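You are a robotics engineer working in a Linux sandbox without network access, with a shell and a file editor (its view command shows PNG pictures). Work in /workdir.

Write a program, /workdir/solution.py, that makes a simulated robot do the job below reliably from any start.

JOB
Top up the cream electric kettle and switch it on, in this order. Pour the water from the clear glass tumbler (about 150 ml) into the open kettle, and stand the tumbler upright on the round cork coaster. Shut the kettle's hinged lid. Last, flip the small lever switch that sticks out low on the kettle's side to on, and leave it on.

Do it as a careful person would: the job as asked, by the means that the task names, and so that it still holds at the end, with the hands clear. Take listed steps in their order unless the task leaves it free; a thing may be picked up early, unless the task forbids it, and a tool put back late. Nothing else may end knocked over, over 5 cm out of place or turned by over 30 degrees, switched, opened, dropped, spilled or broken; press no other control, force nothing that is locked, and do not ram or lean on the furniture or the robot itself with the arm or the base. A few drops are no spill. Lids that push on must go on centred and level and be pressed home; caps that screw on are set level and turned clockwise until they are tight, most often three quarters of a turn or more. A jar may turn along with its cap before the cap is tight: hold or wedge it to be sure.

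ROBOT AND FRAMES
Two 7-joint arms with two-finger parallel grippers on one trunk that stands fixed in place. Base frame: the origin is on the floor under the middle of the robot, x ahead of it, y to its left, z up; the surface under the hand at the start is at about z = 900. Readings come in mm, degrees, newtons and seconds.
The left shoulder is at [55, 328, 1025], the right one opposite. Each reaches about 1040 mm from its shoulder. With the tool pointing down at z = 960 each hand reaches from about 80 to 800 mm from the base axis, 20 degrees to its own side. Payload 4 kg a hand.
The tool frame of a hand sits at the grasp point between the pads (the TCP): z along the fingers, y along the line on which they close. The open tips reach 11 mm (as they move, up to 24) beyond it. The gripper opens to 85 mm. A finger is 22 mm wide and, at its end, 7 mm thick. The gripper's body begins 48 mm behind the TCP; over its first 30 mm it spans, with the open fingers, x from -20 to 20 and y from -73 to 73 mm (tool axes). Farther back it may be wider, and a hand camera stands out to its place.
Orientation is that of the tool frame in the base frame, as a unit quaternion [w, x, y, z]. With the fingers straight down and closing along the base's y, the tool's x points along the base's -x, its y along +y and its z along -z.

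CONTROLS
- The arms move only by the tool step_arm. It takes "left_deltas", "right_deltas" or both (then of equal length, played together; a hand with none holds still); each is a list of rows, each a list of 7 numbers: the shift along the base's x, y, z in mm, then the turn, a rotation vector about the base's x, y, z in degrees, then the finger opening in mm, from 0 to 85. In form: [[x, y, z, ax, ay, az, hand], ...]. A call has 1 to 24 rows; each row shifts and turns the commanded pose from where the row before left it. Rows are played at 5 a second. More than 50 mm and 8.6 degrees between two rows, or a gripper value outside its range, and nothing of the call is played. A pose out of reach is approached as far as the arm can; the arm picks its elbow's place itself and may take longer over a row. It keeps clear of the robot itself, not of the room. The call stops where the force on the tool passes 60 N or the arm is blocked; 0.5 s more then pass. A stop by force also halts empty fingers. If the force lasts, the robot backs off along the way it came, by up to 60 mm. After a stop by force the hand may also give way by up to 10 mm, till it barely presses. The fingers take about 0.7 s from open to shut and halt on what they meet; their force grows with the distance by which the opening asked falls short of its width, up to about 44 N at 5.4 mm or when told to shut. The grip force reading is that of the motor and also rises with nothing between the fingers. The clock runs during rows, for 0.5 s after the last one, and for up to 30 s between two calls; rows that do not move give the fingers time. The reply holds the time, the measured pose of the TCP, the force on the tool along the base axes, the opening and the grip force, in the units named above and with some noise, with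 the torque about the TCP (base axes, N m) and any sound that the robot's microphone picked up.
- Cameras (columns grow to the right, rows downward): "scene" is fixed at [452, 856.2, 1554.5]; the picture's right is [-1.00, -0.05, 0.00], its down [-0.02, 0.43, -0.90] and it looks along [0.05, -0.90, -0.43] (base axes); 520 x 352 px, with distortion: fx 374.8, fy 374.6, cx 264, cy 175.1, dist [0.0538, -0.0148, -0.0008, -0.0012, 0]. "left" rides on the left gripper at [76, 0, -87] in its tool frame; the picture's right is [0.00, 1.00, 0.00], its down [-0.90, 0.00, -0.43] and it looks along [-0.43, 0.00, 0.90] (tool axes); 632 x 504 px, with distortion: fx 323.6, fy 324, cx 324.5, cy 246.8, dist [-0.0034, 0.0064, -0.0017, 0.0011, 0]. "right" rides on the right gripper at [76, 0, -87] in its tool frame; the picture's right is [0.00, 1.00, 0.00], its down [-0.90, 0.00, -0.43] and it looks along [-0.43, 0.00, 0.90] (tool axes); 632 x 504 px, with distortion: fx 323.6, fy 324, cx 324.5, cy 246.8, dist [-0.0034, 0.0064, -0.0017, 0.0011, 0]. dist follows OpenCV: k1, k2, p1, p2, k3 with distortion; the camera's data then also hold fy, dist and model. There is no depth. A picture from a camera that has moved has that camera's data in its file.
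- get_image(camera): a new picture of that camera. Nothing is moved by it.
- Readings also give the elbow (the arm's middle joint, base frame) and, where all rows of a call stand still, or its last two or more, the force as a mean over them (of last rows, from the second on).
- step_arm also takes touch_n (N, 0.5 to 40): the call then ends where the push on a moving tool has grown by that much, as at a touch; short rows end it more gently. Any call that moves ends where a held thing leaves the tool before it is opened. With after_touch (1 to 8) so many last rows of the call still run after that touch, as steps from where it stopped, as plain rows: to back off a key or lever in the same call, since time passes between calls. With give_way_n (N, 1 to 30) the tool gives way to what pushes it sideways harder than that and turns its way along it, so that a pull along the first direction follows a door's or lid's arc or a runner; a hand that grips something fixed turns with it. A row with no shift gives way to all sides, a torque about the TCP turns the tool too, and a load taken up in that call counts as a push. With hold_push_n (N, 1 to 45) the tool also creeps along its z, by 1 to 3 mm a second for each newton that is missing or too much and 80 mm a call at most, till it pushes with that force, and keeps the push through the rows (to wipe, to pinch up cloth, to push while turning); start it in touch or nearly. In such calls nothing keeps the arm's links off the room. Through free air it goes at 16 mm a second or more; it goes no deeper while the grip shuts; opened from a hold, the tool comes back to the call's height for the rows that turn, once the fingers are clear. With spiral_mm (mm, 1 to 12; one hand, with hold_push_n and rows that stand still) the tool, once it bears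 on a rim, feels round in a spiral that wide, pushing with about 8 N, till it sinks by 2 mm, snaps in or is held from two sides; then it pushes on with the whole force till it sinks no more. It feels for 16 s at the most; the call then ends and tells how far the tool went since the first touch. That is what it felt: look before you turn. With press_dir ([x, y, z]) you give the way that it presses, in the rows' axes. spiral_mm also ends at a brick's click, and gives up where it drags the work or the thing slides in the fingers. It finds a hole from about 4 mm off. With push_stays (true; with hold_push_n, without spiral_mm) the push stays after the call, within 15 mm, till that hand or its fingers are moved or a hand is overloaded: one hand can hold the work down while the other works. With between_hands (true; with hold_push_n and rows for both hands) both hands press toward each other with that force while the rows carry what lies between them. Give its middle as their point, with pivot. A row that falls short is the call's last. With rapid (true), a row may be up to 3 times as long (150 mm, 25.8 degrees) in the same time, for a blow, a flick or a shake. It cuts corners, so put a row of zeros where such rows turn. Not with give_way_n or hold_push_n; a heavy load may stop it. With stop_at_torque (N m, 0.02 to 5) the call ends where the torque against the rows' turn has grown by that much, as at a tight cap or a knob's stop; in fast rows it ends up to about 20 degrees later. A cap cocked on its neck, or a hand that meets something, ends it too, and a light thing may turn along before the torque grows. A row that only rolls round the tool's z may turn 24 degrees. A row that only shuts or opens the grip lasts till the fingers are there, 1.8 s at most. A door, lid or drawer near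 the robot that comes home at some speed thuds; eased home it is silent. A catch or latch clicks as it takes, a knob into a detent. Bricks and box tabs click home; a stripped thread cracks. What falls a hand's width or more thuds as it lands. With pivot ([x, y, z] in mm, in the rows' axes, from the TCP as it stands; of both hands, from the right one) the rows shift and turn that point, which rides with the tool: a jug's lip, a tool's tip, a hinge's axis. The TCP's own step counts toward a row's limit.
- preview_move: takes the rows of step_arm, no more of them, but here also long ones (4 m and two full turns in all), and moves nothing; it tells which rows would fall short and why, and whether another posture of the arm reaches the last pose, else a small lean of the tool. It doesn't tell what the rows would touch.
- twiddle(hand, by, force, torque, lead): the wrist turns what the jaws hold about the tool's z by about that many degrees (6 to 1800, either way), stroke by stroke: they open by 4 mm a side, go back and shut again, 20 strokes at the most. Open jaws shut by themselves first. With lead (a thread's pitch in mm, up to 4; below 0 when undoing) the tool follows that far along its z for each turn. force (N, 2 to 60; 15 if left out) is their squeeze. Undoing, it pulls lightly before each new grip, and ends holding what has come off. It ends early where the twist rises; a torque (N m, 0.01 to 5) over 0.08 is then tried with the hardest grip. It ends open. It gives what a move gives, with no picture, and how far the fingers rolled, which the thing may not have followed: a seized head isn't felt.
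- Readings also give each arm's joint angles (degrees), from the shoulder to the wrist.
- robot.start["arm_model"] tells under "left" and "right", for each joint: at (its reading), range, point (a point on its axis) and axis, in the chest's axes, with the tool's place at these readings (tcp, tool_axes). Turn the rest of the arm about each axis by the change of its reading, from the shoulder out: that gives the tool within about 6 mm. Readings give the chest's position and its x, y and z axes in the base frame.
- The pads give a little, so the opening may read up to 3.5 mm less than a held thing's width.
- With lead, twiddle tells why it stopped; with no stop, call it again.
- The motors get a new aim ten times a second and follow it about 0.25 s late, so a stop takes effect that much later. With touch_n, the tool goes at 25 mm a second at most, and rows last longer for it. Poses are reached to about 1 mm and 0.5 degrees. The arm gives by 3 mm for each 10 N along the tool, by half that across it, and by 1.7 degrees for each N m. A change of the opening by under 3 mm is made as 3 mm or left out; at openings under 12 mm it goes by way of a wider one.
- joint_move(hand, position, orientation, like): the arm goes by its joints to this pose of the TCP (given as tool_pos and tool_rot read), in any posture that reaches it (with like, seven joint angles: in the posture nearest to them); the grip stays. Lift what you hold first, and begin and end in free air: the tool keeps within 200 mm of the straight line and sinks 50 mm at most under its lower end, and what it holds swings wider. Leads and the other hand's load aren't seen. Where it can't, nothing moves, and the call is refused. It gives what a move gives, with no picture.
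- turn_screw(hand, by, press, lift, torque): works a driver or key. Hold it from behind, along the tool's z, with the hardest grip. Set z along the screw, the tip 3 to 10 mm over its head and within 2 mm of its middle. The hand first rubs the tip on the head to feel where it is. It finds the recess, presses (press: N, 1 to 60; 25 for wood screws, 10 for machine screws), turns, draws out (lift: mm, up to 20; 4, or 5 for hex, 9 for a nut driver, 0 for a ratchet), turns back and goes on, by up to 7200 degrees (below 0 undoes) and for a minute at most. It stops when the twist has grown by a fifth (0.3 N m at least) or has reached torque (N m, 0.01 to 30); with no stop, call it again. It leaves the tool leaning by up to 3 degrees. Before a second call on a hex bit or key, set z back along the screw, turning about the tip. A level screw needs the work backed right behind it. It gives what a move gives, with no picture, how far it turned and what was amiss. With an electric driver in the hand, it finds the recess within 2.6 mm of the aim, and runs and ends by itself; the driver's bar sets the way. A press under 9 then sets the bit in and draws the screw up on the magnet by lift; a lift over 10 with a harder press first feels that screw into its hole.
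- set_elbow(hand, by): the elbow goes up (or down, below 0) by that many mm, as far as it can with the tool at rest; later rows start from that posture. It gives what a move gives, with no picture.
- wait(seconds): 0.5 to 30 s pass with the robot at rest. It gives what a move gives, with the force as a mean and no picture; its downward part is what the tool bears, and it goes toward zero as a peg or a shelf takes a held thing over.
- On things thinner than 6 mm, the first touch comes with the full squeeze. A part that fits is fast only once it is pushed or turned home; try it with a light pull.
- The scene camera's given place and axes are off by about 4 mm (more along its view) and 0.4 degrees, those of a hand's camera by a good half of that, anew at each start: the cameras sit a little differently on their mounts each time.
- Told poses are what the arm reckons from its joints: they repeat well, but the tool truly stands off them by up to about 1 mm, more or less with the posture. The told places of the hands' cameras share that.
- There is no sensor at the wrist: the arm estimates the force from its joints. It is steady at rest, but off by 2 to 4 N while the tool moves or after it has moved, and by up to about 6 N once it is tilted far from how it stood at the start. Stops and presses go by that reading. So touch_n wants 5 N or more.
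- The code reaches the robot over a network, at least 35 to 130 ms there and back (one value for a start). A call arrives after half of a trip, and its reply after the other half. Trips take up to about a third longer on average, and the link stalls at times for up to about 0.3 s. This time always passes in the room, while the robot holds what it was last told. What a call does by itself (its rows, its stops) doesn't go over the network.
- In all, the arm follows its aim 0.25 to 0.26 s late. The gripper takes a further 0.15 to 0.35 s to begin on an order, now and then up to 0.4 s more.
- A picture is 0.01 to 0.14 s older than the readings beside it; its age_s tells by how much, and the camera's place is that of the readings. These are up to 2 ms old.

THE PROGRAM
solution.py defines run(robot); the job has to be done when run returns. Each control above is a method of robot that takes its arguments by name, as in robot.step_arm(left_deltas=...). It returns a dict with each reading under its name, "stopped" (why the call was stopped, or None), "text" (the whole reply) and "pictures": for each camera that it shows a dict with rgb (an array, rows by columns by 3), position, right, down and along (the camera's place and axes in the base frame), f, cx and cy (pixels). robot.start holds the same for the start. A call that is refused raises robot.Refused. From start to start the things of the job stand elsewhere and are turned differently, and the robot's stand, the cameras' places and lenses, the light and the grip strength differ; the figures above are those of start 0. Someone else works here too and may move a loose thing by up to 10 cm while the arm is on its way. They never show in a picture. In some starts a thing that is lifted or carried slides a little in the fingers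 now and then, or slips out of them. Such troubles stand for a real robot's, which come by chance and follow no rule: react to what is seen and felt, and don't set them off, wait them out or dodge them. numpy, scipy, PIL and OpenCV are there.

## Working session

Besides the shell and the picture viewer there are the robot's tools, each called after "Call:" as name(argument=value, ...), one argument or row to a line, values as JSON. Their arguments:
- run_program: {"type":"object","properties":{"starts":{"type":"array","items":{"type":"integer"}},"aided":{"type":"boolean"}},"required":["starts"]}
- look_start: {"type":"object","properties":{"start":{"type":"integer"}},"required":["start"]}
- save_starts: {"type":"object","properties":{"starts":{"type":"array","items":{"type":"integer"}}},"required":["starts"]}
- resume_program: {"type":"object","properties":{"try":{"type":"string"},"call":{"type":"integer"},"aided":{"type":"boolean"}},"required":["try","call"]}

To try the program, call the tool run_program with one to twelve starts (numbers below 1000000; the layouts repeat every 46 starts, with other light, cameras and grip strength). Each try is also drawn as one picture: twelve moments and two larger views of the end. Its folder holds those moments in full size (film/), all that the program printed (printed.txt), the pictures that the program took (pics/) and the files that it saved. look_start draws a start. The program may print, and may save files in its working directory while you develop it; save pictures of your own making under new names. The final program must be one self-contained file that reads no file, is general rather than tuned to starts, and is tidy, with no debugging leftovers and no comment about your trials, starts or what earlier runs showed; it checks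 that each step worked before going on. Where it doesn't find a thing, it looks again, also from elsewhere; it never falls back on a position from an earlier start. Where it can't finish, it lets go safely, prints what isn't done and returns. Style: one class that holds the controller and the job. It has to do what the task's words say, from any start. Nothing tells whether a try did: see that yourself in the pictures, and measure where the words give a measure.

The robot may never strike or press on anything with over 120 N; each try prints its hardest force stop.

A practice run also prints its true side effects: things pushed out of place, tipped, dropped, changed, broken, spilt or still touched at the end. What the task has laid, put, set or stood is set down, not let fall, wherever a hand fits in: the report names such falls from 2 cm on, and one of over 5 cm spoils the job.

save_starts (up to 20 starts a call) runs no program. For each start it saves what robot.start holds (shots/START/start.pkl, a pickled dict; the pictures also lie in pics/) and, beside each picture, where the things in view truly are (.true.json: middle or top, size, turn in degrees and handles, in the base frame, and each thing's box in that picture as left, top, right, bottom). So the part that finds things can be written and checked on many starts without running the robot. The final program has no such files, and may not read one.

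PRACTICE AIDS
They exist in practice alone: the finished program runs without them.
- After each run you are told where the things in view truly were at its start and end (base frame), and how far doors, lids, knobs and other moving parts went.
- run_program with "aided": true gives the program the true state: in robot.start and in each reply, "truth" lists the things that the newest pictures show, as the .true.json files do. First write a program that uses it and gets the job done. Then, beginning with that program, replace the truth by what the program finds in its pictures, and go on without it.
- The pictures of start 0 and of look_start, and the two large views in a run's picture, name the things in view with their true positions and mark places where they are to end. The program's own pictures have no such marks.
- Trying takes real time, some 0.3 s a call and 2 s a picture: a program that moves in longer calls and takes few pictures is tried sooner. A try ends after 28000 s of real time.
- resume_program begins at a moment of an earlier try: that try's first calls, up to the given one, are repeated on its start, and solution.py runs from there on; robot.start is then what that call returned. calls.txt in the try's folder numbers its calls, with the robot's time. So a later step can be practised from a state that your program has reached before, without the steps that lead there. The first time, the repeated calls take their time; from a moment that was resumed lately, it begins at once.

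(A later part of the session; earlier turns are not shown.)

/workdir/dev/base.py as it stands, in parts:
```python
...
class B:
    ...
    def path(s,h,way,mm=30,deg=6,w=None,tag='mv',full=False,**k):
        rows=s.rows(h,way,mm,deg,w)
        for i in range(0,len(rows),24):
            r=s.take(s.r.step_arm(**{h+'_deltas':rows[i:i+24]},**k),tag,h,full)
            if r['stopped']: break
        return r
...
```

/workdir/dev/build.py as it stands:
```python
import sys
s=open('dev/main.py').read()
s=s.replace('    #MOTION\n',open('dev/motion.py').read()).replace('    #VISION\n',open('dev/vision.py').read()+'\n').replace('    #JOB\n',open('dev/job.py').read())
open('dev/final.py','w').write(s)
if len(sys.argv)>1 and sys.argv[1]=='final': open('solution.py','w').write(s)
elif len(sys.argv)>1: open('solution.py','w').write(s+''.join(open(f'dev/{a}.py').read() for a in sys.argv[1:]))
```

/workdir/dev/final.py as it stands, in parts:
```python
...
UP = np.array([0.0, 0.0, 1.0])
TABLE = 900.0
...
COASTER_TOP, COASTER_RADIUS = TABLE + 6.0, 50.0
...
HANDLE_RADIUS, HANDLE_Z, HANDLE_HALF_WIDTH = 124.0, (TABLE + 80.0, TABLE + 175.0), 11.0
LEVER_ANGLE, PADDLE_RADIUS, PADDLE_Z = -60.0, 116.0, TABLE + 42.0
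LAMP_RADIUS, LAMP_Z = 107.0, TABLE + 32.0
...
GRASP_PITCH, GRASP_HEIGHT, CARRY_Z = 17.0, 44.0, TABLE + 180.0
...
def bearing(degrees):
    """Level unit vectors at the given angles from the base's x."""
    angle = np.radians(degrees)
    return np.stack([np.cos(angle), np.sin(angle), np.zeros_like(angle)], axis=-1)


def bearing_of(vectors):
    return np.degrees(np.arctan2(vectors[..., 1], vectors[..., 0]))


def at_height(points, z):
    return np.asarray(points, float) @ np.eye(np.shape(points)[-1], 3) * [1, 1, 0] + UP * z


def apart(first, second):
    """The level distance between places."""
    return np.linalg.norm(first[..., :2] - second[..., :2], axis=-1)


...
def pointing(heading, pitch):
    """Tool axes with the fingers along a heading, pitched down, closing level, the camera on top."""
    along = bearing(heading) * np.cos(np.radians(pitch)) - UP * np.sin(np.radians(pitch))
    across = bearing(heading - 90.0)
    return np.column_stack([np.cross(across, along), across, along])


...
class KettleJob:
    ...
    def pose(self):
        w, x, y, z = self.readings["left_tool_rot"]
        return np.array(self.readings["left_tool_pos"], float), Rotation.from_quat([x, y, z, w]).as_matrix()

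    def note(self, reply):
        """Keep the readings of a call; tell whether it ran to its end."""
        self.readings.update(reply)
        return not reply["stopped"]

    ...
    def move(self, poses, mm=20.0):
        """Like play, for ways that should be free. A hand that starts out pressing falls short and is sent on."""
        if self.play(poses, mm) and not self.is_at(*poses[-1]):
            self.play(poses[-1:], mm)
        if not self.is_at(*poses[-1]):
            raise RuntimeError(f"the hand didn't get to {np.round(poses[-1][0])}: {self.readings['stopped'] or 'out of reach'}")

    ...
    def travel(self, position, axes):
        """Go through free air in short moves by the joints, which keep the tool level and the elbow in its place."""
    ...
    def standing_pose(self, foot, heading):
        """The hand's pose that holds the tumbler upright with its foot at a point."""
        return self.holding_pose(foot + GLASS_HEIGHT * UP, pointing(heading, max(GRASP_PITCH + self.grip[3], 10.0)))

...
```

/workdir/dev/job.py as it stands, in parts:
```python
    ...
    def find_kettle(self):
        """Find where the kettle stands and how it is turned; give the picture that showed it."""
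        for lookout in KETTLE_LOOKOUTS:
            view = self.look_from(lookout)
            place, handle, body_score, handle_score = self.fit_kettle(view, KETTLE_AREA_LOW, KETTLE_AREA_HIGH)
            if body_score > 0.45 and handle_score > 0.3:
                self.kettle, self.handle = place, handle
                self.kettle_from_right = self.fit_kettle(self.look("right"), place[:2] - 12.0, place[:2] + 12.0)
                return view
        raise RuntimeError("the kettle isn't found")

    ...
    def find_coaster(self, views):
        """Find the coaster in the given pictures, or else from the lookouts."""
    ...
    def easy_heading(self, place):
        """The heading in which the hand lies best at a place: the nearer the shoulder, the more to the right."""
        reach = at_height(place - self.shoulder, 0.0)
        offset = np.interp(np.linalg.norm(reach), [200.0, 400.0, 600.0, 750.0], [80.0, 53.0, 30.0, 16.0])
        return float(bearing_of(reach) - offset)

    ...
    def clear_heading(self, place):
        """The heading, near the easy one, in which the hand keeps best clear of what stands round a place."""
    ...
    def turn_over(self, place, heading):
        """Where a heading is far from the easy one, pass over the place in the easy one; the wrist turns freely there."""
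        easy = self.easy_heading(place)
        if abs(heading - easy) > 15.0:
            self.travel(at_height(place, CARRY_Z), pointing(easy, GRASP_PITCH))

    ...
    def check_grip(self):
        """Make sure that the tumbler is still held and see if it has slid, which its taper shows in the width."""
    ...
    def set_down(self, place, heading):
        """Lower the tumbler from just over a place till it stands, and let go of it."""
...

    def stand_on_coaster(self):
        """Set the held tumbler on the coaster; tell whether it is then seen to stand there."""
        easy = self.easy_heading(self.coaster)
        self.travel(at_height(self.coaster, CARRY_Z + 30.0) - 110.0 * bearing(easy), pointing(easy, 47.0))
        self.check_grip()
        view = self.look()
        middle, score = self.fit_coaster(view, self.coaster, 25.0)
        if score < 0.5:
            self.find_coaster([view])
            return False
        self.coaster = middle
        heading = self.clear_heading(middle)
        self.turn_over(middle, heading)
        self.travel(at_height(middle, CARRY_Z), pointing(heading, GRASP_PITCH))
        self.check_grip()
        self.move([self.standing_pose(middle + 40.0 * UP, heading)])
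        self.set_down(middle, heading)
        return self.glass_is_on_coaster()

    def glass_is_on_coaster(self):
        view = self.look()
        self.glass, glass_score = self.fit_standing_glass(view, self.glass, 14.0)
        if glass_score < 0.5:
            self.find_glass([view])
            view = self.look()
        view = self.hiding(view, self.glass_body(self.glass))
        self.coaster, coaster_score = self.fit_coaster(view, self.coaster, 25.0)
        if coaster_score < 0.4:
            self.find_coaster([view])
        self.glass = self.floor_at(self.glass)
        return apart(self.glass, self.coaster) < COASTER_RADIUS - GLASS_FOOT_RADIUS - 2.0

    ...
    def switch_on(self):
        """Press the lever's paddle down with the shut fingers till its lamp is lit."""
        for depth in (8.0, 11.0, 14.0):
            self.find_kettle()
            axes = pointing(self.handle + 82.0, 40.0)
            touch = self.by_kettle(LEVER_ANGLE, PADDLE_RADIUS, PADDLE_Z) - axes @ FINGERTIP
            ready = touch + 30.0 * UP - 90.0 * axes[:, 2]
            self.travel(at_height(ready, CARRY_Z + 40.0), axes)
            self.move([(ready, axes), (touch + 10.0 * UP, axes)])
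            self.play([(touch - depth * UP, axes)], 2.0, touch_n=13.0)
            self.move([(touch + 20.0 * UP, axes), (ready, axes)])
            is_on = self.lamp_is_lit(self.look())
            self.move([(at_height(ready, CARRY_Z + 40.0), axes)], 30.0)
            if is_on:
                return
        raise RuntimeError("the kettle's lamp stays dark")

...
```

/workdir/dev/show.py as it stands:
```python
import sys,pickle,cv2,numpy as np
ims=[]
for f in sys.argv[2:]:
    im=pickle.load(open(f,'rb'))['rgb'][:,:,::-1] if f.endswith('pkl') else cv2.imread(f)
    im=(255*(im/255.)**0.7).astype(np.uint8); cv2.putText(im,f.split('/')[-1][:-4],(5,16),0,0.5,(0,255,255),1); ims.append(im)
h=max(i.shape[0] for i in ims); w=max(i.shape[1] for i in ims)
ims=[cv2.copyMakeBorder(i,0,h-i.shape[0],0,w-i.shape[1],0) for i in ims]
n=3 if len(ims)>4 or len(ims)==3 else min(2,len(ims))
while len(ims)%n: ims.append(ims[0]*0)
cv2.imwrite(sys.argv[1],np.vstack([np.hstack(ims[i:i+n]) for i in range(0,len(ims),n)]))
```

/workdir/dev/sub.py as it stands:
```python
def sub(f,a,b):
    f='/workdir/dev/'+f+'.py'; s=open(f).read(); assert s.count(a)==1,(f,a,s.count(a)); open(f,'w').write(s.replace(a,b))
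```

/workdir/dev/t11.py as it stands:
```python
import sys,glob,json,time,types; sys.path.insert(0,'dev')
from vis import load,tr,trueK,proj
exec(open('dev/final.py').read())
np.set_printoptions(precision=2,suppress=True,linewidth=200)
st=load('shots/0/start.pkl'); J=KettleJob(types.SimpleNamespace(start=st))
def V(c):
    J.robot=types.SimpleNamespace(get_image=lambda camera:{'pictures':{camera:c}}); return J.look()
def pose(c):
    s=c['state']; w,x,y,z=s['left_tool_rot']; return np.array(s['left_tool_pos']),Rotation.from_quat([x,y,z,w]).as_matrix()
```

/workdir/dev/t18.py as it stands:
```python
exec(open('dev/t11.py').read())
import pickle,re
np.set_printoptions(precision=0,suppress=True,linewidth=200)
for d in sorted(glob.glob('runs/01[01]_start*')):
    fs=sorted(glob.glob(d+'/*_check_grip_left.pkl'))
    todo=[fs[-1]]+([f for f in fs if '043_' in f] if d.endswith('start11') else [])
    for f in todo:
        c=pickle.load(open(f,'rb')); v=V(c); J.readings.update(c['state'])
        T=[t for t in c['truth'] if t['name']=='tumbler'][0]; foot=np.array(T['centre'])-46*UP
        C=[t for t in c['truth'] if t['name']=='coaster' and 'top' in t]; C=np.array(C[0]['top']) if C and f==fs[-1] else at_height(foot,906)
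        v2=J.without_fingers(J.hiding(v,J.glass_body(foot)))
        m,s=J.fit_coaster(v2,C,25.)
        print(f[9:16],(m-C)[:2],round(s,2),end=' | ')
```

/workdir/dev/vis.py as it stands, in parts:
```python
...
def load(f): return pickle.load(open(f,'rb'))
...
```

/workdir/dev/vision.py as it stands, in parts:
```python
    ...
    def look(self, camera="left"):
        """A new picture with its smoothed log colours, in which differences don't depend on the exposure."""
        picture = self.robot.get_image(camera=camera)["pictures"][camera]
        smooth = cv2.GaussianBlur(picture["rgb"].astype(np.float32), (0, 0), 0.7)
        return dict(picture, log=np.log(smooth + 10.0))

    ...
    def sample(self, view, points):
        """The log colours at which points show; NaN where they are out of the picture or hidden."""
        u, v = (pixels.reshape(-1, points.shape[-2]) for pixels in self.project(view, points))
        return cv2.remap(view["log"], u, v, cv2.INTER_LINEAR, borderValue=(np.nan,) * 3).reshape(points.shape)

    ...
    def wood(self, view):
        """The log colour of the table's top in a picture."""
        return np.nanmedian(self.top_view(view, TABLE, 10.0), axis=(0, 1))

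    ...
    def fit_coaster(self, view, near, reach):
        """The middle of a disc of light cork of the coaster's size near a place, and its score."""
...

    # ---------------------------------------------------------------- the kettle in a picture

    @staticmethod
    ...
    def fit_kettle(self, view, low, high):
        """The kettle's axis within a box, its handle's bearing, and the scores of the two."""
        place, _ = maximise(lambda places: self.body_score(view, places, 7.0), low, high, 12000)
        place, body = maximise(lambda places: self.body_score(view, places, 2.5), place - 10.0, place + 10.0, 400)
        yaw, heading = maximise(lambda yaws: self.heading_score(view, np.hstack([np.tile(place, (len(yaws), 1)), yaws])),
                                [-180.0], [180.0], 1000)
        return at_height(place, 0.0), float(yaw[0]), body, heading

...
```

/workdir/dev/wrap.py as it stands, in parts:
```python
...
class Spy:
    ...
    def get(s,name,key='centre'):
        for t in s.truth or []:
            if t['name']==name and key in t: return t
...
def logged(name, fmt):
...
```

View /workdir/dev/m1.png

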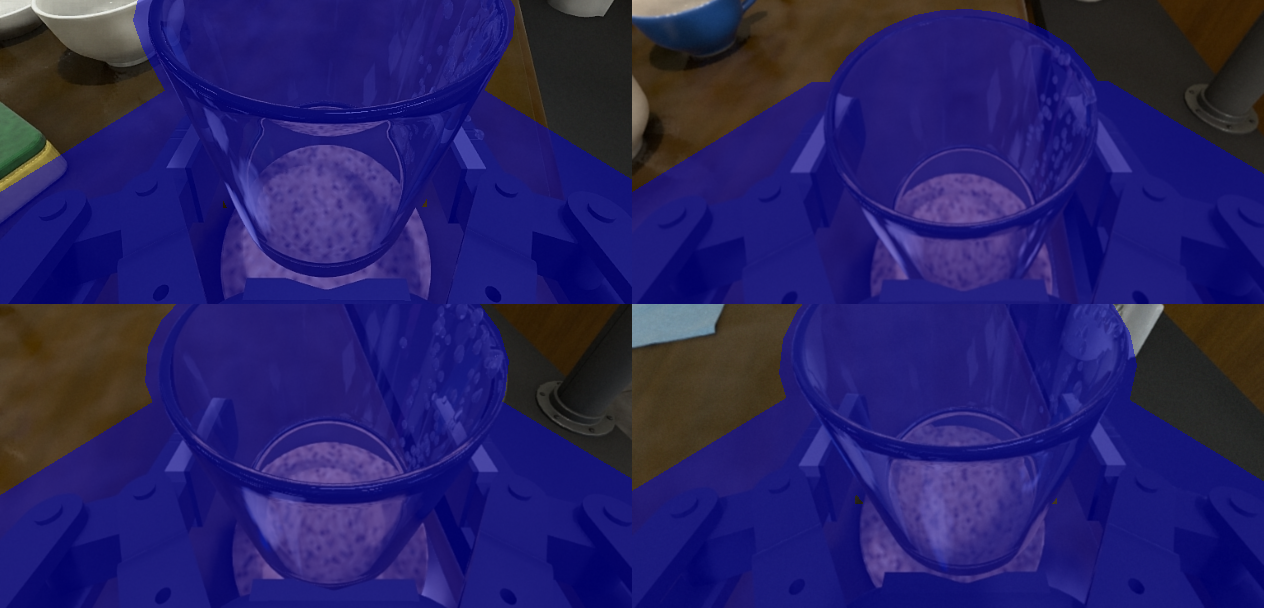

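```bash
cd /workdir; sed -i 's/v2=J.without_fingers(J.hiding(v,J.glass_body(foot)))/v2=J.hiding(v,J.glass_body(foot))/' dev/t18.py; python3 dev/t18.py; echo; sed -i 's/v2=J.hiding(v,J.glass_body(foot))/v2=v/' dev/t18.py; python3 dev/t18.py
```

```text
start10 [-1.  4.] 0.0 | start11 [-1.  2.] 0.0 | start11 [-17.  23.] 0.0 | start12 [-22. -21.] 0.0 | start14 [ 1. -0.] 0.0 | start15 [-0. -8.] 0.0 | start16 [-0. -3.] 0.0 | start17 [-5. 13.] 0.0 | start18 [ 3. -4.] 0.0 | start3/ [1. 5.] 0.67 | start4/ [-0. 10.] 0.0 | start7/ [-2.  1.] 0.04 | start9/ [1. 7.] 0.38 | start19 [-1.  0.] 0.0 | start20 [-3.  3.] 0.6 | start21 [-1.  1.] 0.0 | start22 [  2. -25.] 0.0 | start23 [-0.  2.] 0.0 | start24 [-0.  3.] 0.0 | start25 [0. 7.] 0.0 | start26 [-0. -2.] 0.0 | start27 [ 4. -6.] 0.0 | start28 [2. 6.] 0.0 | start29 [-1.  3.] 0.1 | start30 [-4.  3.] 0.27 | 
start10 [-1. -2.] 0.67 | start11 [-0. -1.] 0.7 | start11 [-15.  23.] 0.0 | start12 [-2. -8.] 0.54 | start14 [ 0. -3.] 0.6 | start15 [-0. -8.] 0.55 | start16 [-0. -2.] 0.61 | start17 [-1. -2.] 0.56 | start18 [ 2. -8.] 0.61 | start3/ [-1.  0.] 0.51 | start4/ [ 2. -5.] 0.56 | start7/ [ -8. -14.] 0.42 | start9/ [ 2. -0.] 0.19 | start19 [ 1. -1.] 0.78 | start20 [-1. -2.] 0.55 | start21 [-1.  5.] 0.51 | start22 [ 2. -2.] 0.46 | start23 [ 1. -3.] 0.5 | start24 [-1. -3.] 0.55 | start25 [1. 0.] 0.57 | start26 [-2. -5.] 0.51 | start27 [ 4. -6.] 0.55 | start28 [-0. -7.] 0.58 | start29 [-1. -1.] 0.68 | start30 [-2. -3.] 0.54 | 
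```

```bash
cd /workdir; cat > dev/moved.py <<'E'
import sys,glob,pickle,numpy as np
for d in sorted(sum([glob.glob(f'runs/{a}_start*') for a in sys.argv[1:]],[])):
    seen={}; out=set()
    for f in sorted(glob.glob(d+'/*.pkl')):
        for t in pickle.load(open(f,'rb')).get('truth') or []:
            k='centre' if 'centre' in t else 'top' if 'top' in t else None
            if not k or t['name'] in('tumbler','kettle lid','kettle switch'): continue
            p=np.array(t[k]); L=seen.setdefault((t['name'],k),[])
            if not any(np.linalg.norm(p-q)<4 for q in L): L.append(p)
    print(d[5:],{k[0]:len(v) for k,v in seen.items() if len(v)>(2 if k[0]=='teacup' else 1)},len(seen),end='; ')
print(sorted({k[0] for k in seen}))
E
python3 dev/moved.py 009 010 011; ls runs/011_start19; head -5 runs/011_start19/calls.txt
```

```text
009_start0 {} 17; 009_start1 {} 21; 009_start2 {} 21; 009_start5 {} 18; 009_start6 {} 19; 009_start8 {} 20; 010_start10 {} 20; 010_start11 {} 18; 010_start12 {} 20; 010_start14 {} 19; 010_start15 {} 20; 010_start16 {} 20; 010_start17 {} 19; 010_start18 {} 20; 010_start3 {} 19; 010_start4 {} 20; 010_start7 {} 19; 010_start9 {} 19; 011_start19 {} 20; 011_start20 {} 19; 011_start21 {} 19; 011_start22 {} 20; 011_start23 {} 20; 011_start24 {} 20; 011_start25 {} 20; 011_start26 {} 22; 011_start27 {} 21; 011_start28 {} 20; 011_start29 {} 18; 011_start30 {} 19; ['blue cloth', 'coaster', 'creased tissue', 'dip dish', 'electric kettle', 'kettle base', 'kettle base cord', 'kettle plug', 'kitchen scale', 'kitchen scale tare button', 'lid', 'sponge', 'tea tin', 'teacup', 'teapot', 'teapot lid', 'teaspoon', 'young peace lily plant']
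004_survey_left.pkl
007_survey_left.pkl
010_survey_left.pkl
013_find_kettle_left.pkl
014_find_kettle_right.pkl
017_close_in_left.pkl
019_close_in_left.pkl
021_close_in_left.pkl
023_close_in_left.pkl
025_take_hold_left.pkl
030_check_grip_left.pkl
033_check_grip_left.pkl
034_kettle_has_moved_right.pkl
036_kettle_has_moved_right.pkl
037_check_grip_left.pkl
039_check_grip_left.pkl
041_check_grip_left.pkl
044_check_grip_left.pkl
053_check_grip_left.pkl
054_stand_on_coaster_left.pkl
057_check_grip_left.pkl
059_check_grip_left.pkl
065_glass_is_on_coaster_left.pkl
069_find_kettle_left.pkl
070_find_kettle_right.pkl
080_find_kettle_left.pkl
081_find_kettle_right.pkl
087_switch_on_left.pkl
calls.txt
film
film.png
pics
printed.txt
solution.py
1 9.5 s joint_move
2 25.5 s joint_move
3 26.4 s joint_move
4 26.4 s get_image
5 28.1 s joint_move
```

```bash
cd /workdir; cat > dev/sweep.py <<'E'

_sd=KettleJob.set_down
def sweep_hover(self, place, heading):
    for r in (20.,35.,50.,70.):
        for a in range(0,360,45):
            p=place+r*bearing(heading+a)
            if p[0]>470: continue
            self.move([self.standing_pose(p+40*UP,heading)],30.); self.look()
    self.move([self.standing_pose(place+40*UP,heading)],30.)
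    # leave the tumbler half on the coaster once
    KettleJob.set_down=_sd
    return _sd(self, place+62*bearing(heading+[0,90,180][int(place[0])%3]), heading)
def sweep(self,place,heading): return sweep_hover(self,place,heading)
KettleJob.set_down=sweep
E
python3 dev/build.py wrap sweep
```

```text
(no output)
```

Call:
run_program(
  starts=[31,32,34,9],
  aided=true,
)

```text
start 31: the program ran to its end; ended at 270 s after 193 calls; force stops 0; side effects: none; picture: runs/012_start31/film.png
truly, at the start (base frame, mm): tumbler middle [322.0, -290.0, 946.0], turned -81.0 degrees; electric kettle middle [746.0, -190.0, 1014.0], turned -140.0 degrees; coaster top [325.0, -47.0, 906.0], turned -140.0 degrees; kettle lid middle [729.0, -205.0, 1172.0], turned to 82.0 degrees (shut 0.0, open 82.0); kettle switch middle [665.0, -132.0, 938.0], turned to 0.0 degrees (shut 0.0, open 14.0); sponge middle [570.0, 285.0, 916.0]; teacup middle [575.0, 150.0, 931.0], turned -70.0 degrees; blue cloth middle [614.0, -389.0, 901.0], its own corners [[509.0, -305.0, 902.0], [526.0, -492.0, 902.0], [714.0, -466.0, 901.0], [693.0, -282.0, 902.0]], 95% lying open; coaster middle [325.0, -47.0, 903.0], turned -140.0 degrees; creased tissue middle [667.0, 446.0, 902.0], its own corners [[617.0, 499.0, 903.0], [626.0, 387.0, 900.0], [718.0, 393.0, 902.0], [711.0, 504.0, 902.0]], 100% lying open; teacup middle [570.0, 20.0, 931.0], turned -120.0 degrees; dip dish middle [705.0, 170.0, 915.0], turned -90.0 degrees; teaspoon middle [720.0, 280.0, 907.0], turned -20.0 degrees
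truly, at the end (base frame, mm): tumbler middle [326.0, -50.0, 952.0], turned -103.0 degrees; electric kettle middle [746.0, -190.0, 1014.0], turned -140.0 degrees; coaster top [325.0, -47.0, 906.0], turned -140.0 degrees; kettle lid middle [768.0, -173.0, 1115.0], turned to -0.0 degrees (shut 0.0, open 82.0); kettle switch middle [667.0, -132.0, 928.0], turned to 14.0 degrees (shut 0.0, open 14.0); teacup middle [570.0, 20.0, 931.0], turned -120.0 degrees; teacup middle [575.0, 150.0, 931.0], turned -70.0 degrees; dip dish middle [705.0, 170.0, 915.0], turned -90.0 degrees
truly, parts that move: kettle lid turns from 0 (shut) to 82 (open) degrees: 82 at the start, -0 to 82 on the way, -0 at the end; kettle switch turns from 0 (shut) to 14 (open) degrees: 0 at the start, 0 to 14 on the way, 14 at the end; kitchen scale tare button slides from 0 (shut) to 2 (open) mm: -0 at the start, -0 to -0 on the way, -0 at the end

start 32: the program ran to its end; ended at 288 s after 198 calls; force stops 0; side effects: none; picture: runs/012_start32/film.png
truly, at the start (base frame, mm): tumbler middle [354.0, -139.0, 946.0], turned -106.0 degrees; electric kettle middle [746.0, -140.0, 1014.0], turned -140.0 degrees; coaster top [288.0, 281.0, 906.0], turned -60.0 degrees; kettle lid middle [729.0, -155.0, 1172.0], turned to 82.0 degrees (shut 0.0, open 82.0); kettle switch middle [665.0, -82.0, 938.0], turned to 0.0 degrees (shut 0.0, open 14.0); coaster middle [288.0, 281.0, 903.0], turned -60.0 degrees; sponge middle [570.0, 335.0, 916.0]; teacup middle [575.0, 200.0, 931.0], turned -70.0 degrees; blue cloth middle [614.0, -339.0, 901.0], its own corners [[509.0, -255.0, 902.0], [526.0, -442.0, 902.0], [714.0, -416.0, 901.0], [693.0, -232.0, 902.0]], 95% lying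 open; teacup middle [570.0, 70.0, 931.0], turned -120.0 degrees; creased tissue middle [667.0, 496.0, 902.0], its own corners [[617.0, 549.0, 903.0], [626.0, 437.0, 900.0], [718.0, 443.0, 902.0], [711.0, 554.0, 902.0]], 100% lying open; dip dish middle [705.0, 220.0, 915.0], turned -90.0 degrees; teaspoon middle [720.0, 330.0, 907.0], turned -20.0 degrees
truly, at the end (base frame, mm): tumbler middle [285.0, 279.0, 952.0], turned -116.0 degrees; electric kettle middle [746.0, -140.0, 1014.0], turned -140.0 degrees; coaster top [288.0, 281.0, 906.0], turned -60.0 degrees; kettle lid middle [768.0, -123.0, 1115.0], turned to -0.0 degrees (shut 0.0, open 82.0); kettle switch middle [667.0, -82.0, 928.0], turned to 14.0 degrees (shut 0.0, open 14.0); teacup middle [570.0, 70.0, 931.0], turned -120.0 degrees; teacup middle [575.0, 200.0, 931.0], turned -70.0 degrees
truly, parts that move: kettle lid turns from 0 (shut) to 82 (open) degrees: 82 at the start, -0 to 82 on the way, -0 at the end; kettle switch turns from 0 (shut) to 14 (open) degrees: 0 at the start, 0 to 14 on the way, 14 at the end; kitchen scale tare button slides from 0 (shut) to 2 (open) mm: -0 at the start, -0 to -0 on the way, -0 at the end

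start 34: the program ran to its end; ended at 267 s after 184 calls; force stops 0; side effects: none; picture: runs/012_start34/film.png
truly, at the start (base frame, mm): tumbler middle [294.0, -159.0, 946.0], turned 150.0 degrees; electric kettle middle [746.0, -140.0, 1014.0], turned -140.0 degrees; coaster top [333.0, 52.0, 906.0], turned 70.0 degrees; kettle lid middle [729.0, -155.0, 1172.0], turned to 82.0 degrees (shut 0.0, open 82.0); kettle switch middle [665.0, -82.0, 938.0], turned to 0.0 degrees (shut 0.0, open 14.0); blue cloth middle [614.0, -339.0, 901.0], its own corners [[509.0, -255.0, 902.0], [526.0, -442.0, 902.0], [714.0, -416.0, 901.0], [693.0, -232.0, 902.0]], 95% lying open; sponge middle [570.0, 335.0, 916.0]; teacup middle [575.0, 200.0, 931.0], turned -70.0 degrees; kitchen scale tare button middle [774.0, -420.0, 919.0], slid to -0.0 (shut 0.0, open 2.0); coaster middle [333.0, 52.0, 903.0], turned 70.0 degrees; teacup middle [570.0, 70.0, 931.0], turned -120.0 degrees; creased tissue middle [667.0, 496.0, 902.0], its own corners [[617.0, 549.0, 903.0], [626.0, 437.0, 900.0], [718.0, 443.0, 902.0], [711.0, 554.0, 902.0]], 100% lying open; kettle base middle [770.0, -120.0, 911.0], turned -140.0 degrees; dip dish middle [705.0, 220.0, 915.0], turned -90.0 degrees; kitchen scale middle [860.0, -365.0, 909.0], turned -90.0 degrees; teaspoon middle [720.0, 330.0, 907.0], turned -20.0 degrees
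truly, at the end (base frame, mm): tumbler middle [334.0, 60.0, 952.0], turned 155.0 degrees; electric kettle middle [746.0, -140.0, 1014.0], turned -140.0 degrees; coaster top [333.0, 52.0, 906.0], turned 70.0 degrees; kettle lid middle [768.0, -123.0, 1115.0], turned to -0.0 degrees (shut 0.0, open 82.0); kettle switch middle [667.0, -82.0, 928.0], turned to 14.0 degrees (shut 0.0, open 14.0); teacup middle [570.0, 70.0, 931.0], turned -120.0 degrees; teacup middle [575.0, 200.0, 931.0], turned -70.0 degrees; dip dish middle [705.0, 220.0, 915.0], turned -90.0 degrees; coaster middle [333.0, 52.0, 903.0], turned 70.0 degrees
truly, parts that move: kettle lid turns from 0 (shut) to 82 (open) degrees: 82 at the start, -0 to 82 on the way, -0 at the end; kettle switch turns from 0 (shut) to 14 (open) degrees: 0 at the start, 0 to 14 on the way, 14 at the end; kitchen scale tare button slides from 0 (shut) to 2 (open) mm: -0 at the start, -0 to -0 on the way, -0 at the end

start 9: the program ran to its end; ended at 273 s after 178 calls; force stops 0; side effects: none; picture: runs/012_start9/film.png
truly, at the start (base frame, mm): tumbler middle [380.0, -203.0, 946.0], turned 60.0 degrees; electric kettle middle [796.0, -190.0, 1014.0], turned -140.0 degrees; coaster top [413.0, 131.0, 906.0], turned -2.0 degrees; kettle lid middle [779.0, -205.0, 1172.0], turned to 82.0 degrees (shut 0.0, open 82.0); kettle switch middle [715.0, -132.0, 938.0], turned to 0.0 degrees (shut 0.0, open 14.0); coaster middle [413.0, 131.0, 903.0], turned -2.0 degrees; sponge middle [620.0, 285.0, 916.0]; teacup middle [625.0, 150.0, 931.0], turned -70.0 degrees; blue cloth middle [664.0, -389.0, 901.0], its own corners [[559.0, -305.0, 902.0], [576.0, -492.0, 902.0], [764.0,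 -466.0, 901.0], [743.0, -282.0, 902.0]], 95% lying open; creased tissue middle [717.0, 446.0, 902.0], its own corners [[667.0, 499.0, 903.0], [676.0, 387.0, 900.0], [768.0, 393.0, 902.0], [761.0, 504.0, 902.0]], 100% lying open; teacup middle [620.0, 20.0, 931.0], turned -120.0 degrees
truly, at the end (base frame, mm): tumbler middle [412.0, 126.0, 952.0], turned 92.0 degrees; electric kettle middle [796.0, -190.0, 1014.0], turned -140.0 degrees; coaster top [413.0, 131.0, 906.0], turned -2.0 degrees; kettle lid middle [818.0, -173.0, 1115.0], turned to -0.0 degrees (shut 0.0, open 82.0); kettle switch middle [717.0, -132.0, 928.0], turned to 14.0 degrees (shut 0.0, open 14.0); teacup middle [620.0, 20.0, 931.0], turned -120.0 degrees; teacup middle [625.0, 150.0, 931.0], turned -70.0 degrees; coaster middle [413.0, 131.0, 903.0], turned -2.0 degrees; dip dish middle [755.0, 170.0, 915.0], turned -90.0 degrees
truly, parts that move: kettle lid turns from 0 (shut) to 82 (open) degrees: 82 at the start, -0 to 82 on the way, -0 at the end; kettle switch turns from 0 (shut) to 14 (open) degrees: 0 at the start, 0 to 14 on the way, 14 at the end; kitchen scale tare button slides from 0 (shut) to 2 (open) mm: -0 at the start, -0 to -0 on the way, -0 at the end
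```

```bash
cd /workdir; python3 dev/rep.py 012
```

```text
== runs/012_start9 done 4 ['cpu 36']
  rate [1 -2] 0.93 [1 -2] 0.92 [-99 -198] 0.10 | glass [1 4] 0.90 [2 4] 0.92 [1 4] 0.80 [1 5] 0.82 [6 3] 0.74 [6 2] 0.80 [11 -1] 0.54 [8 3] 0.60 [5 4] 0.56 [1 5] 0.87
  coaster [1 -3] 0.85 [5 -3] 0.43 [-124 -425] 0.17 | [2 -1] 0.84 [-0 2] 0.92 [2 -1] 0.64 [2 3] 0.93 | head -86 -> -86 -81 -> -81 -68 -> -68 -81 -> -81
  kettle [5 -1] 0.6 0.76 0.55 [2 4] 129.3 0.78 0.19 | held min 0.54 grips [48 -0 0 0] [48 5 0 0] [44 5 -2 -1] | bend 23.0 108.0 q5 149.0 q7 156.0 elbow 1220 lamp ['True']
== runs/012_start31 done 4 ['cpu 38']
  rate [1 2] 0.71 [1 2] 0.70 | glass [1 2] 0.89 [1 1] 0.88 [1 1] 0.72 [1 1] 0.85 [2 9] 0.54 [2 7] 0.70 [3 4] 0.58 [3 8] 0.56 [2 1] 0.60 [1 1] 0.82
  coaster [0 3] 0.85 [1 3] 0.88 [0 2] 0.54 [191 -14] 0.25 [0 3] 0.51 [1 1] 0.83 | [2 2] 0.85 [-23 22] 0.08 [2 2] 0.86 [1 1] 0.92 | head -91 -> -91 -102 -> -102 -100 -> -100 -102 -> -102
  kettle [-1 4] 1.1 0.81 0.61 [1 3] 124.7 0.77 0.18 | held min 0.43 grips [48 -0 0 0] [47 8 0 0] [46 7 0 6] | bend 17.0 109.0 q5 156.0 q7 160.0 elbow 1269 lamp ['True']
== runs/012_start32 done 4 ['cpu 37']
  rate [-3 5] 1.20 [-3 5] 1.19 | glass [-2 3] 0.86 [-2 3] 0.85 [-2 3] 0.66 [-3 2] 0.64 [-2 6] 0.59 [-2 7] 0.71 [-1 6] 0.56 [-1 5] 0.53 [-1 -2] 0.60 [-2 -0] 0.80
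  coaster [-5 -0] 0.79 [-3 2] 0.87 [459 -407] 0.00 [202 70] 0.07 [-6 -2] 0.56 | [-3 -0] 0.80 [-28 12] 0.00 [-3 -0] 0.75 [-4 0] 0.90 | head -95 -> -95 -89 -> -89 -71 -> -71 -89 -> -89
  kettle [-5 4] 0.8 0.82 0.62 [3 2] 112.9 0.77 0.37 | held min 0.71 grips [47 1 0 0] [48 6 -0 6] | bend 22.0 117.0 q5 153.0 q7 152.0 elbow 1288 lamp ['False', 'True']
== runs/012_start34 done 4 ['cpu 37']
  rate [-0 -0] 1.09 [0 0] 1.08 | glass [-0 4] 0.86 [-0 3] 0.80 [1 -1] 0.85 [1 1] 0.89 [0 -1] 0.64 [-1 -6] 0.76 [1 -8] 0.60 [ 0 -12] 0.56 [1 -8] 0.72 [1 -0] 0.91
  coaster [0 -1] 0.90 [1 -1] 0.90 [-43 -333] 0.19 | [0 -0] 0.90 [0 0] 0.74 [0 -1] 0.90 [-0 -0] 0.88 | head -100 -> -100 -99 -> -99 -101 -> -101 -99 -> -99
  kettle [1 -1] 0.6 0.82 0.70 [5 6] 112.3 0.70 0.38 | held min 0.78 grips [48 -2 0 0] [48 0 0 0] | bend 22.0 108.0 q5 150.0 q7 151.0 elbow 1281 lamp ['True']
```

```bash
cd /workdir; grep -v 'spot_\|rate_' runs/012_start32/printed.txt | sed -e 's/q\[[^]]*\]//' -e 's/  */ /g' | sed -n '/Done: shut/,$p' | cut -c1-150; python3 dev/show.py dev/m1.png runs/012_start32/*switch_on*.pkl
```

```text
Done: shut the lid
#175 joint t251 p[ 642. -3. 1250.] F[-2. -2. 1.] w0.0 e1426 
#176 joint t252 p[ 560. 30. 1290.] F[-1. -2. 2.] w0.0 e1442 
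 fit_kettle [-6. 4.] 1.0 0.83 0.63
 fit_kettle [2. 2.] 112.8 0.72 0.38
#179 joint t255 p[ 587. 9. 1204.] F[-1. -2. 1.] w0.0 e1435 
#180 joint t257 p[ 612. -12. 1119.] F[-1. -1. 1.] w0.0 e1418 
#181 step_ t260 p[650. -68. 976.] F[ 0. -3. 0.] w0.0 e1363 
#182 step_ t263 p[649. -72. 957.] F[-0. -1. 2.] w0.0 e1355 
#183 step_ t265 p[ 612. -11. 1052.] F[-1. 0. 1.] w0.0 e1408 click
 lamp_is_lit False
#185 step_ t267 p[ 612. -12. 1120.] F[-2. -2. 1.] w0.0 e1418 
#186 joint t269 p[ 586. 9. 1206.] F[-2. -2. 1.] w0.0 e1435 
#187 joint t270 p[ 559. 30. 1290.] F[-2. -2. -0.] w0.0 e1442 
 fit_kettle [-6. 5.] 1.3 0.83 0.63
 fit_kettle [3. 2.] 113.0 0.73 0.37
#190 joint t273 p[ 586. 8. 1205.] F[-2. -1. -0.] w0.0 e1434 
#191 joint t274 p[ 611. -13. 1120.] F[-0. -2. 0.] w0.0 e1418 
#192 step_ t278 p[649. -70. 975.] F[-1. -2. 0.] w0.0 e1363 
#193 step_ t281 p[650. -69. 954.] F[-1. -1. 1.] w0.0 e1355 click
#194 step_ t283 p[ 610. -14. 1052.] F[-1. -2. 0.] w0.0 e1408 
 lamp_is_lit True
#196 step_ t285 p[ 611. -12. 1120.] F[-0. -1. 1.] w0.0 e1418 
Done: switch the kettle on
#197 joint t287 p[ 586. 8. 1205.] F[ 0. -0. 1.] w0.0 e1435 
#198 joint t288 p[ 560. 30. 1291.] F[-1. -2. -0.] w0.0 e1442 
cpu 37
 
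```

View /workdir/dev/m1.png

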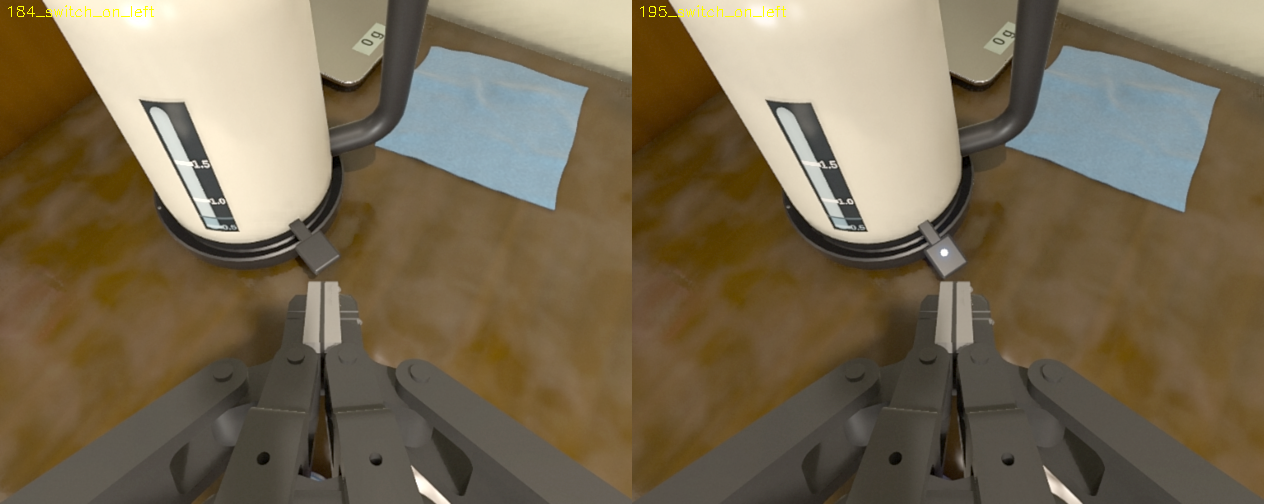

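```bash
cd /workdir; python3 - <<'E'
import pickle,glob,re,numpy as np
c=pickle.load(open(sorted(glob.glob('runs/012_start32/*switch_on*.pkl'))[0],'rb'))
print([t for t in c['truth'] if t['name']=='kettle switch'])
L=[];R=[]
for d in glob.glob('runs/009_*')+glob.glob('runs/01[012]_*'):
    k=[re.findall(r'-?[\d.]+',l) for l in open(d+'/printed.txt') if 'fit_kettle' in l]
    L.append([float(x) for x in k[0][:3]]);R.append([float(x) for x in k[1][:3]])
L=np.array(L);R=np.array(R)
for n,e in(('L',L[:,:2]),('R',R[:,:2]),('M',(L+R)[:,:2]/2)):
    print(n,e.mean(0).round(1),e.std(0).round(1),np.linalg.norm(e,axis=1).max().round(1))
print(L[:,2].mean(),L[:,2].std())
E
```

```text
[{'name': 'kettle switch', 'centre': [665.0, -82.0, 938.0], 'handles': [[661.0, -80.0, 942.0]], 'moves': 'turns', 'axis': [-0.34, -0.94, 0.0], 'pivot': [702.0, -95.0, 938.0], 'now': 0.0, 'shut_open': [0.0, 14.0]}]
L [ 0.9 -0. ] [2.5 2.1] 6.4
R [1.3 1.1] [2.5 2.9] 8.9
M [1.1 0.5] [1.7 1.8] 5.0
0.5264705882352941 0.37909243287667965
```

```bash
cd /workdir; python3 - <<'E'
import pickle,glob,re,numpy as np
c=pickle.load(open(sorted(glob.glob('runs/012_start32/*switch_on*.pkl'))[0],'rb'))
K=np.array([770,-120.]); u=np.array([np.cos(np.radians(160)),np.sin(np.radians(160))]); v=np.array([-u[1],u[0]])
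for px in [(322,231),(340,257),(315,273),(298,246),(295,221)]:
    d=np.array(c['along'])+(px[0]-c['cx'])/c['f']*np.array(c['right'])+(px[1]-c['cy'])/c['f']*np.array(c['down'])
    p=c['position']+d*(942-c['position'][2])/d[2]; print(px,((p[:2]-K)@u).round(1),((p[:2]-K)@v).round(1))
E
```

```text
(322, 231) 106.1 10.3
(340, 257) 131.8 7.9
(315, 273) 130.8 -14.7
(298, 246) 105.3 -12.0
(295, 221) 86.0 -1.4
```

```bash
cd /workdir; cat > dev/t20.py <<'E'
exec(open('dev/t11.py').read())
import pickle,re
np.set_printoptions(precision=2,suppress=True,linewidth=200)
def measure(v,mid):
    face=J.sample(v,mid+np.arange(6.,46.,4.)[:,None,None]*bearing(np.arange(0.,360.,10.)))[...,0]-J.wood(v)[0]
    face=face[np.isfinite(face)]
    return [(face>t).mean() for t in (.3,.5,.7)]
rows={}
for d in sorted(glob.glob('runs/01[012]_start*')+glob.glob('runs/009_*')):
    fs=sorted(glob.glob(d+'/*sweep_hover*.pkl')); last=sorted(glob.glob(d+'/*_check_grip_left.pkl'))[-1]
    C=None
    for f in [last]+fs:
        c=pickle.load(open(f,'rb')); v=V(c); J.readings.update(c['state'])
        T=[t for t in c['truth'] if t['name']=='tumbler'][0]; mid=at_height(np.array(T['centre']),906.)
        if C is None: C=np.array([t for t in c['truth'] if t['name']=='coaster' and 'top' in t][0]['top'])
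        r=apart(mid,C); r=[0,20,35,50,70][np.argmin(abs(r-np.array([0,20,35,50,70])))]
        rows.setdefault(r,[]).append(measure(v,mid))
for r in sorted(rows):
    a=np.array(rows[r]); print(r,len(a),'min',a.min(0),'p25',np.percentile(a,25,0),'med',np.median(a,0),'p75',np.percentile(a,75,0),'max',a.max(0))
E
python3 dev/t20.py; f=($(ls runs/012_start32/*sweep*.pkl)); python3 dev/show.py dev/m1.png ${f[16]} ${f[18]} ${f[20]} ${f[24]} ${f[26]} ${f[28]}; python3 -c "
import cv2; im=cv2.imread('dev/m1.png'); cv2.imwrite('dev/m1.png',cv2.resize(im,None,fx=.6,fy=.6,interpolation=cv2.INTER_AREA))"
```

```text
Traceback (most recent call last):
  File "/workdir/dev/t20.py", line 15, in <module>
    if C is None: C=np.array([t for t in c['truth'] if t['name']=='coaster' and 'top' in t][0]['top'])
                             ~~~~~~~~~~~~~~~~~~~~~~~~~~~~~~~~~~~~~~~~~~~~~~~~~~~~~~~~~~~~~~^^^
IndexError: list index out of range
```

View /workdir/dev/m1.png

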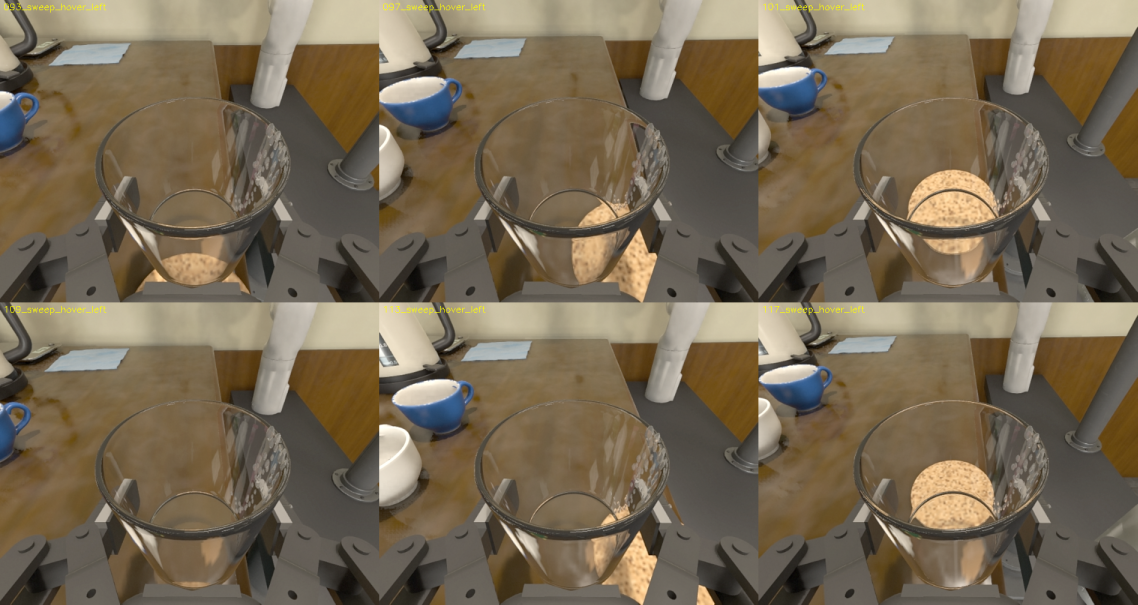

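```bash
cd /workdir; python3 - <<'E'
s=open('dev/t20.py').read()
s=s.replace("""if C is None: C=np.array([t for t in c['truth'] if t['name']=='coaster' and 'top' in t][0]['top'])""","""if C is None: C=np.array([t for t in pickle.load(open(sorted(glob.glob(d+'/*stand_on*.pkl'))[-1],'rb'))['truth'] if t['name']=='coaster' and 'top' in t][0]['top'])""")
s=s.replace("np.arange(6.,46.,4.)","np.arange(4.,R,4.)").replace("def measure(v,mid):","def measure(v,mid,R):").replace("append(measure(v,mid))","append(measure(v,mid,46.)+measure(v,mid,34.))")
open('dev/t20.py','w').write(s)
E
python3 dev/t20.py
```

```text
Traceback (most recent call last):
  File "/workdir/dev/t20.py", line 15, in <module>
    if C is None: C=np.array([t for t in pickle.load(open(sorted(glob.glob(d+'/*stand_on*.pkl'))[-1],'rb'))['truth'] if t['name']=='coaster' and 'top' in t][0]['top'])
                             ~~~~~~~~~~~~~~~~~~~~~~~~~~~~~~~~~~~~~~~~~~~~~~~~~~~~~~~~~~~~~~~~~~~~~~~~~~~~~~~~~~~~~~~~~~~~~~~~~~~~~~~~~~~~~~~~~~~~~~~~~~~~~~~^^^
IndexError: list index out of range
```

```bash
cd /workdir; sed -i "s#sorted(glob.glob(d+'/\*stand_on\*.pkl'))\[-1\]#sorted(glob.glob(d+'/*survey*.pkl'))[0]#" dev/t20.py; python3 dev/t20.py
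```

```text
0 34 min [0.54 0.43 0.03 0.55 0.41 0.01] p25 [0.68 0.6  0.39 0.73 0.68 0.43] med [0.71 0.65 0.45 0.77 0.73 0.54] p75 [0.75 0.69 0.53 0.82 0.76 0.62] max [0.9  0.86 0.74 0.95 0.94 0.89]
20 32 min [0.57 0.49 0.26 0.68 0.61 0.29] p25 [0.63 0.55 0.34 0.72 0.64 0.42] med [0.67 0.59 0.43 0.75 0.66 0.5 ] p75 [0.7  0.63 0.47 0.79 0.72 0.55] max [0.77 0.68 0.54 0.84 0.77 0.67]
35 32 min [0.41 0.38 0.19 0.52 0.48 0.18] p25 [0.53 0.47 0.26 0.62 0.55 0.32] med [0.58 0.5  0.36 0.66 0.57 0.42] p75 [0.62 0.58 0.44 0.73 0.67 0.51] max [0.71 0.67 0.59 0.83 0.8  0.75]
50 32 min [0.24 0.19 0.04 0.25 0.18 0.05] p25 [0.33 0.24 0.12 0.35 0.26 0.13] med [0.37 0.28 0.17 0.41 0.3  0.18] p75 [0.46 0.35 0.26 0.51 0.4  0.29] max [0.58 0.5  0.43 0.66 0.6  0.53]
70 30 min [0. 0. 0. 0. 0. 0.] p25 [0.1  0.03 0.01 0.1  0.02 0.  ] med [0.18 0.08 0.03 0.2  0.06 0.01] p75 [0.25 0.15 0.07 0.25 0.15 0.05] max [0.41 0.32 0.15 0.42 0.32 0.14]
```

```bash
cd /workdir; python3 - <<'E'
import sys; sys.path.insert(0,'dev')
from sub import sub
sub('main','-60.0, 116.0, TABLE + 42.0','-60.0, 110.0, TABLE + 42.0')
sub('job','for depth in (8.0, 11.0, 14.0):','for depth in (8.0, 10.0, 12.0):')
sub('job','''                self.kettle, self.handle = place, handle
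                self.kettle_from_right = self.fit_kettle(self.look("right"), place[:2] - 12.0, place[:2] + 12.0)
                return view
''','''                second = other, _, other_score, _ = self.fit_kettle(self.look("right"), place[:2] - 12.0, place[:2] + 12.0)
                self.kettle = (place + other) / 2.0 if other_score > 0.55 else place
                self.handle, self.kettle_from_right = handle, second
                return view
''')
s=open('dev/job.py').read()
a=s.index('    def stand_on_coaster(self):'); b=s.index('    def glass_is_on_coaster(self):')
s=s[:a]+'''    def hover_over_coaster(self):
        """Look where the coaster lies now and bring the held tumbler just over it; give the hand's heading."""
        for _ in range(3):
            easy = self.easy_heading(self.coaster)
            self.travel(at_height(self.coaster, CARRY_Z + 30.0) - 110.0 * bearing(easy), pointing(easy, 47.0))
            self.check_grip()
            view = self.look()
            middle, score = self.fit_coaster(view, self.coaster, 25.0)
            if score > 0.5:
                self.coaster = middle
                break
            self.find_coaster([view])
        heading = self.clear_heading(self.coaster)
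        self.turn_over(self.coaster, heading)
        self.travel(at_height(self.coaster, CARRY_Z), pointing(heading, GRASP_PITCH))
        self.check_grip()
        self.move([self.standing_pose(self.coaster + 40.0 * UP, heading)])
        return heading

    def stand_on_coaster(self):
        """Set the held tumbler on the coaster; tell whether it is then seen to stand there."""
        heading = self.hover_over_coaster()
        if not self.cork_shows(self.look(), self.coaster):
            self.lift(heading)
            heading = self.hover_over_coaster()
        self.set_down(self.coaster, heading)
        return self.glass_is_on_coaster()

'''+s[b:]
open('dev/job.py','w').write(s)
sub('job','''            self.lift(heading)
''','''            self.move([(at_height(self.coaster, CARRY_Z), pointing(heading, GRASP_PITCH))])
            self.turn_over(self.coaster, heading)
''')
sub('vision','''    # ---------------------------------------------------------------- the kettle in a picture
''','''    def cork_shows(self, view, middle):
        """Whether it is mostly lighter than the table where the coaster should lie, even through the tumbler."""
        face = middle + np.arange(4.0, COASTER_RADIUS - 4.0, 4.0)[:, None, None] * bearing(np.arange(0.0, 360.0, 10.0))
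        rise = self.sample(view, face)[..., 0] - self.wood(view)[0]
        return np.sum(rise > 0.3) > 0.5 * np.isfinite(rise).sum()

    # ---------------------------------------------------------------- the kettle in a picture
''')
E
cat >> dev/wrap.py <<'E'
logged('cork_shows',lambda J,r,a:f"{r}")
E
cat > dev/faults.py <<'E'

def after(name, act, nth=1):
    f=getattr(KettleJob,name); n=[0]
    def w(self,*a,**k):
        r=f(self,*a,**k); n[0]+=1
        if n[0]==nth: print('   FAULT after',name); act(self)
        return r
    setattr(KettleJob,name,w)
def shift(attr,d):
    def act(J): setattr(J,attr,getattr(J,attr)+np.array([*d,0.]))
    return act
def late_coaster(d):
    f=KettleJob.clear_heading; n=[0]
    def w(self,place):
        if place is self.coaster:
            n[0]+=1
            if n[0]==1: print('   FAULT late coaster'); self.coaster=place=place+np.array([*d,0.])
        return f(self,place)
    KettleJob.clear_heading=w
def late_glass(stage,fwd,side):
    f=KettleJob.fit_standing_glass; n=[0]
    def w(self,view,near,reach):
        r=f(self,view,near,reach)
        if 'close_in' in [x.function for x in inspect.stack()[1:3]]:
            n[0]+=1
            if n[0]==stage+1:
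                h=bearing_of(self.pose()[1][:,2]); print('   FAULT late glass'); return r[0]+fwd*bearing(h)+side*bearing(h+90),r[1]
        return r
    KettleJob.fit_standing_glass=w
def drop_at_lift(h,nth=1):
    f=KettleJob.play; n=[0]
    def w(self,poses,mm,**o):
        if mm==7.0:
            n[0]+=1
            if n[0]==nth:
                print('   FAULT drop'); p,R=self.pose(); f(self,[(p+h*UP,R)],mm)
                self.note(self.robot.step_arm(left_deltas=[[0,0,3.,0,0,0,85.]]*3+[[0,0,20.,0,0,0,85.]]*3+[[0,0,10.,0,0,0,0.]]*5)); return True
        return f(self,poses,mm,**o)
    KettleJob.play=w
_run=run
def run(robot):
    x,y=[int(v) for v in [t for t in robot.start['truth'] if t['name']=='tumbler'][0]['centre'][:2]]
    FAULTS[(x,y)]()
    _run(robot)
E
cat > dev/f1.py <<'E'
FAULTS={
 (305,-217): lambda:(after('survey',shift('glass',(70,70))),after('pour',shift('coaster',(20,98)))),     # 3
 (420,-119): lambda:(after('survey',shift('glass',(-30,-95))),after('pour',shift('coaster',(70,-70)))),  # 4
 (289,99):   lambda:(late_glass(0,-60,20),late_coaster((60,0))),     # 7
 (513,-76):  lambda:(after('survey',shift('glass',(-98,10))),late_coaster((0,-60))),   # 17
 (414,1):    lambda:(drop_at_lift(14),late_coaster((-20,55))),       # 19
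 (369,-197): lambda:(late_glass(1,-45,0),after('pour',shift('coaster',(30,-25)))),       # 22
}
E
python3 dev/build.py wrap faults f1
```

```text
(no output)
```

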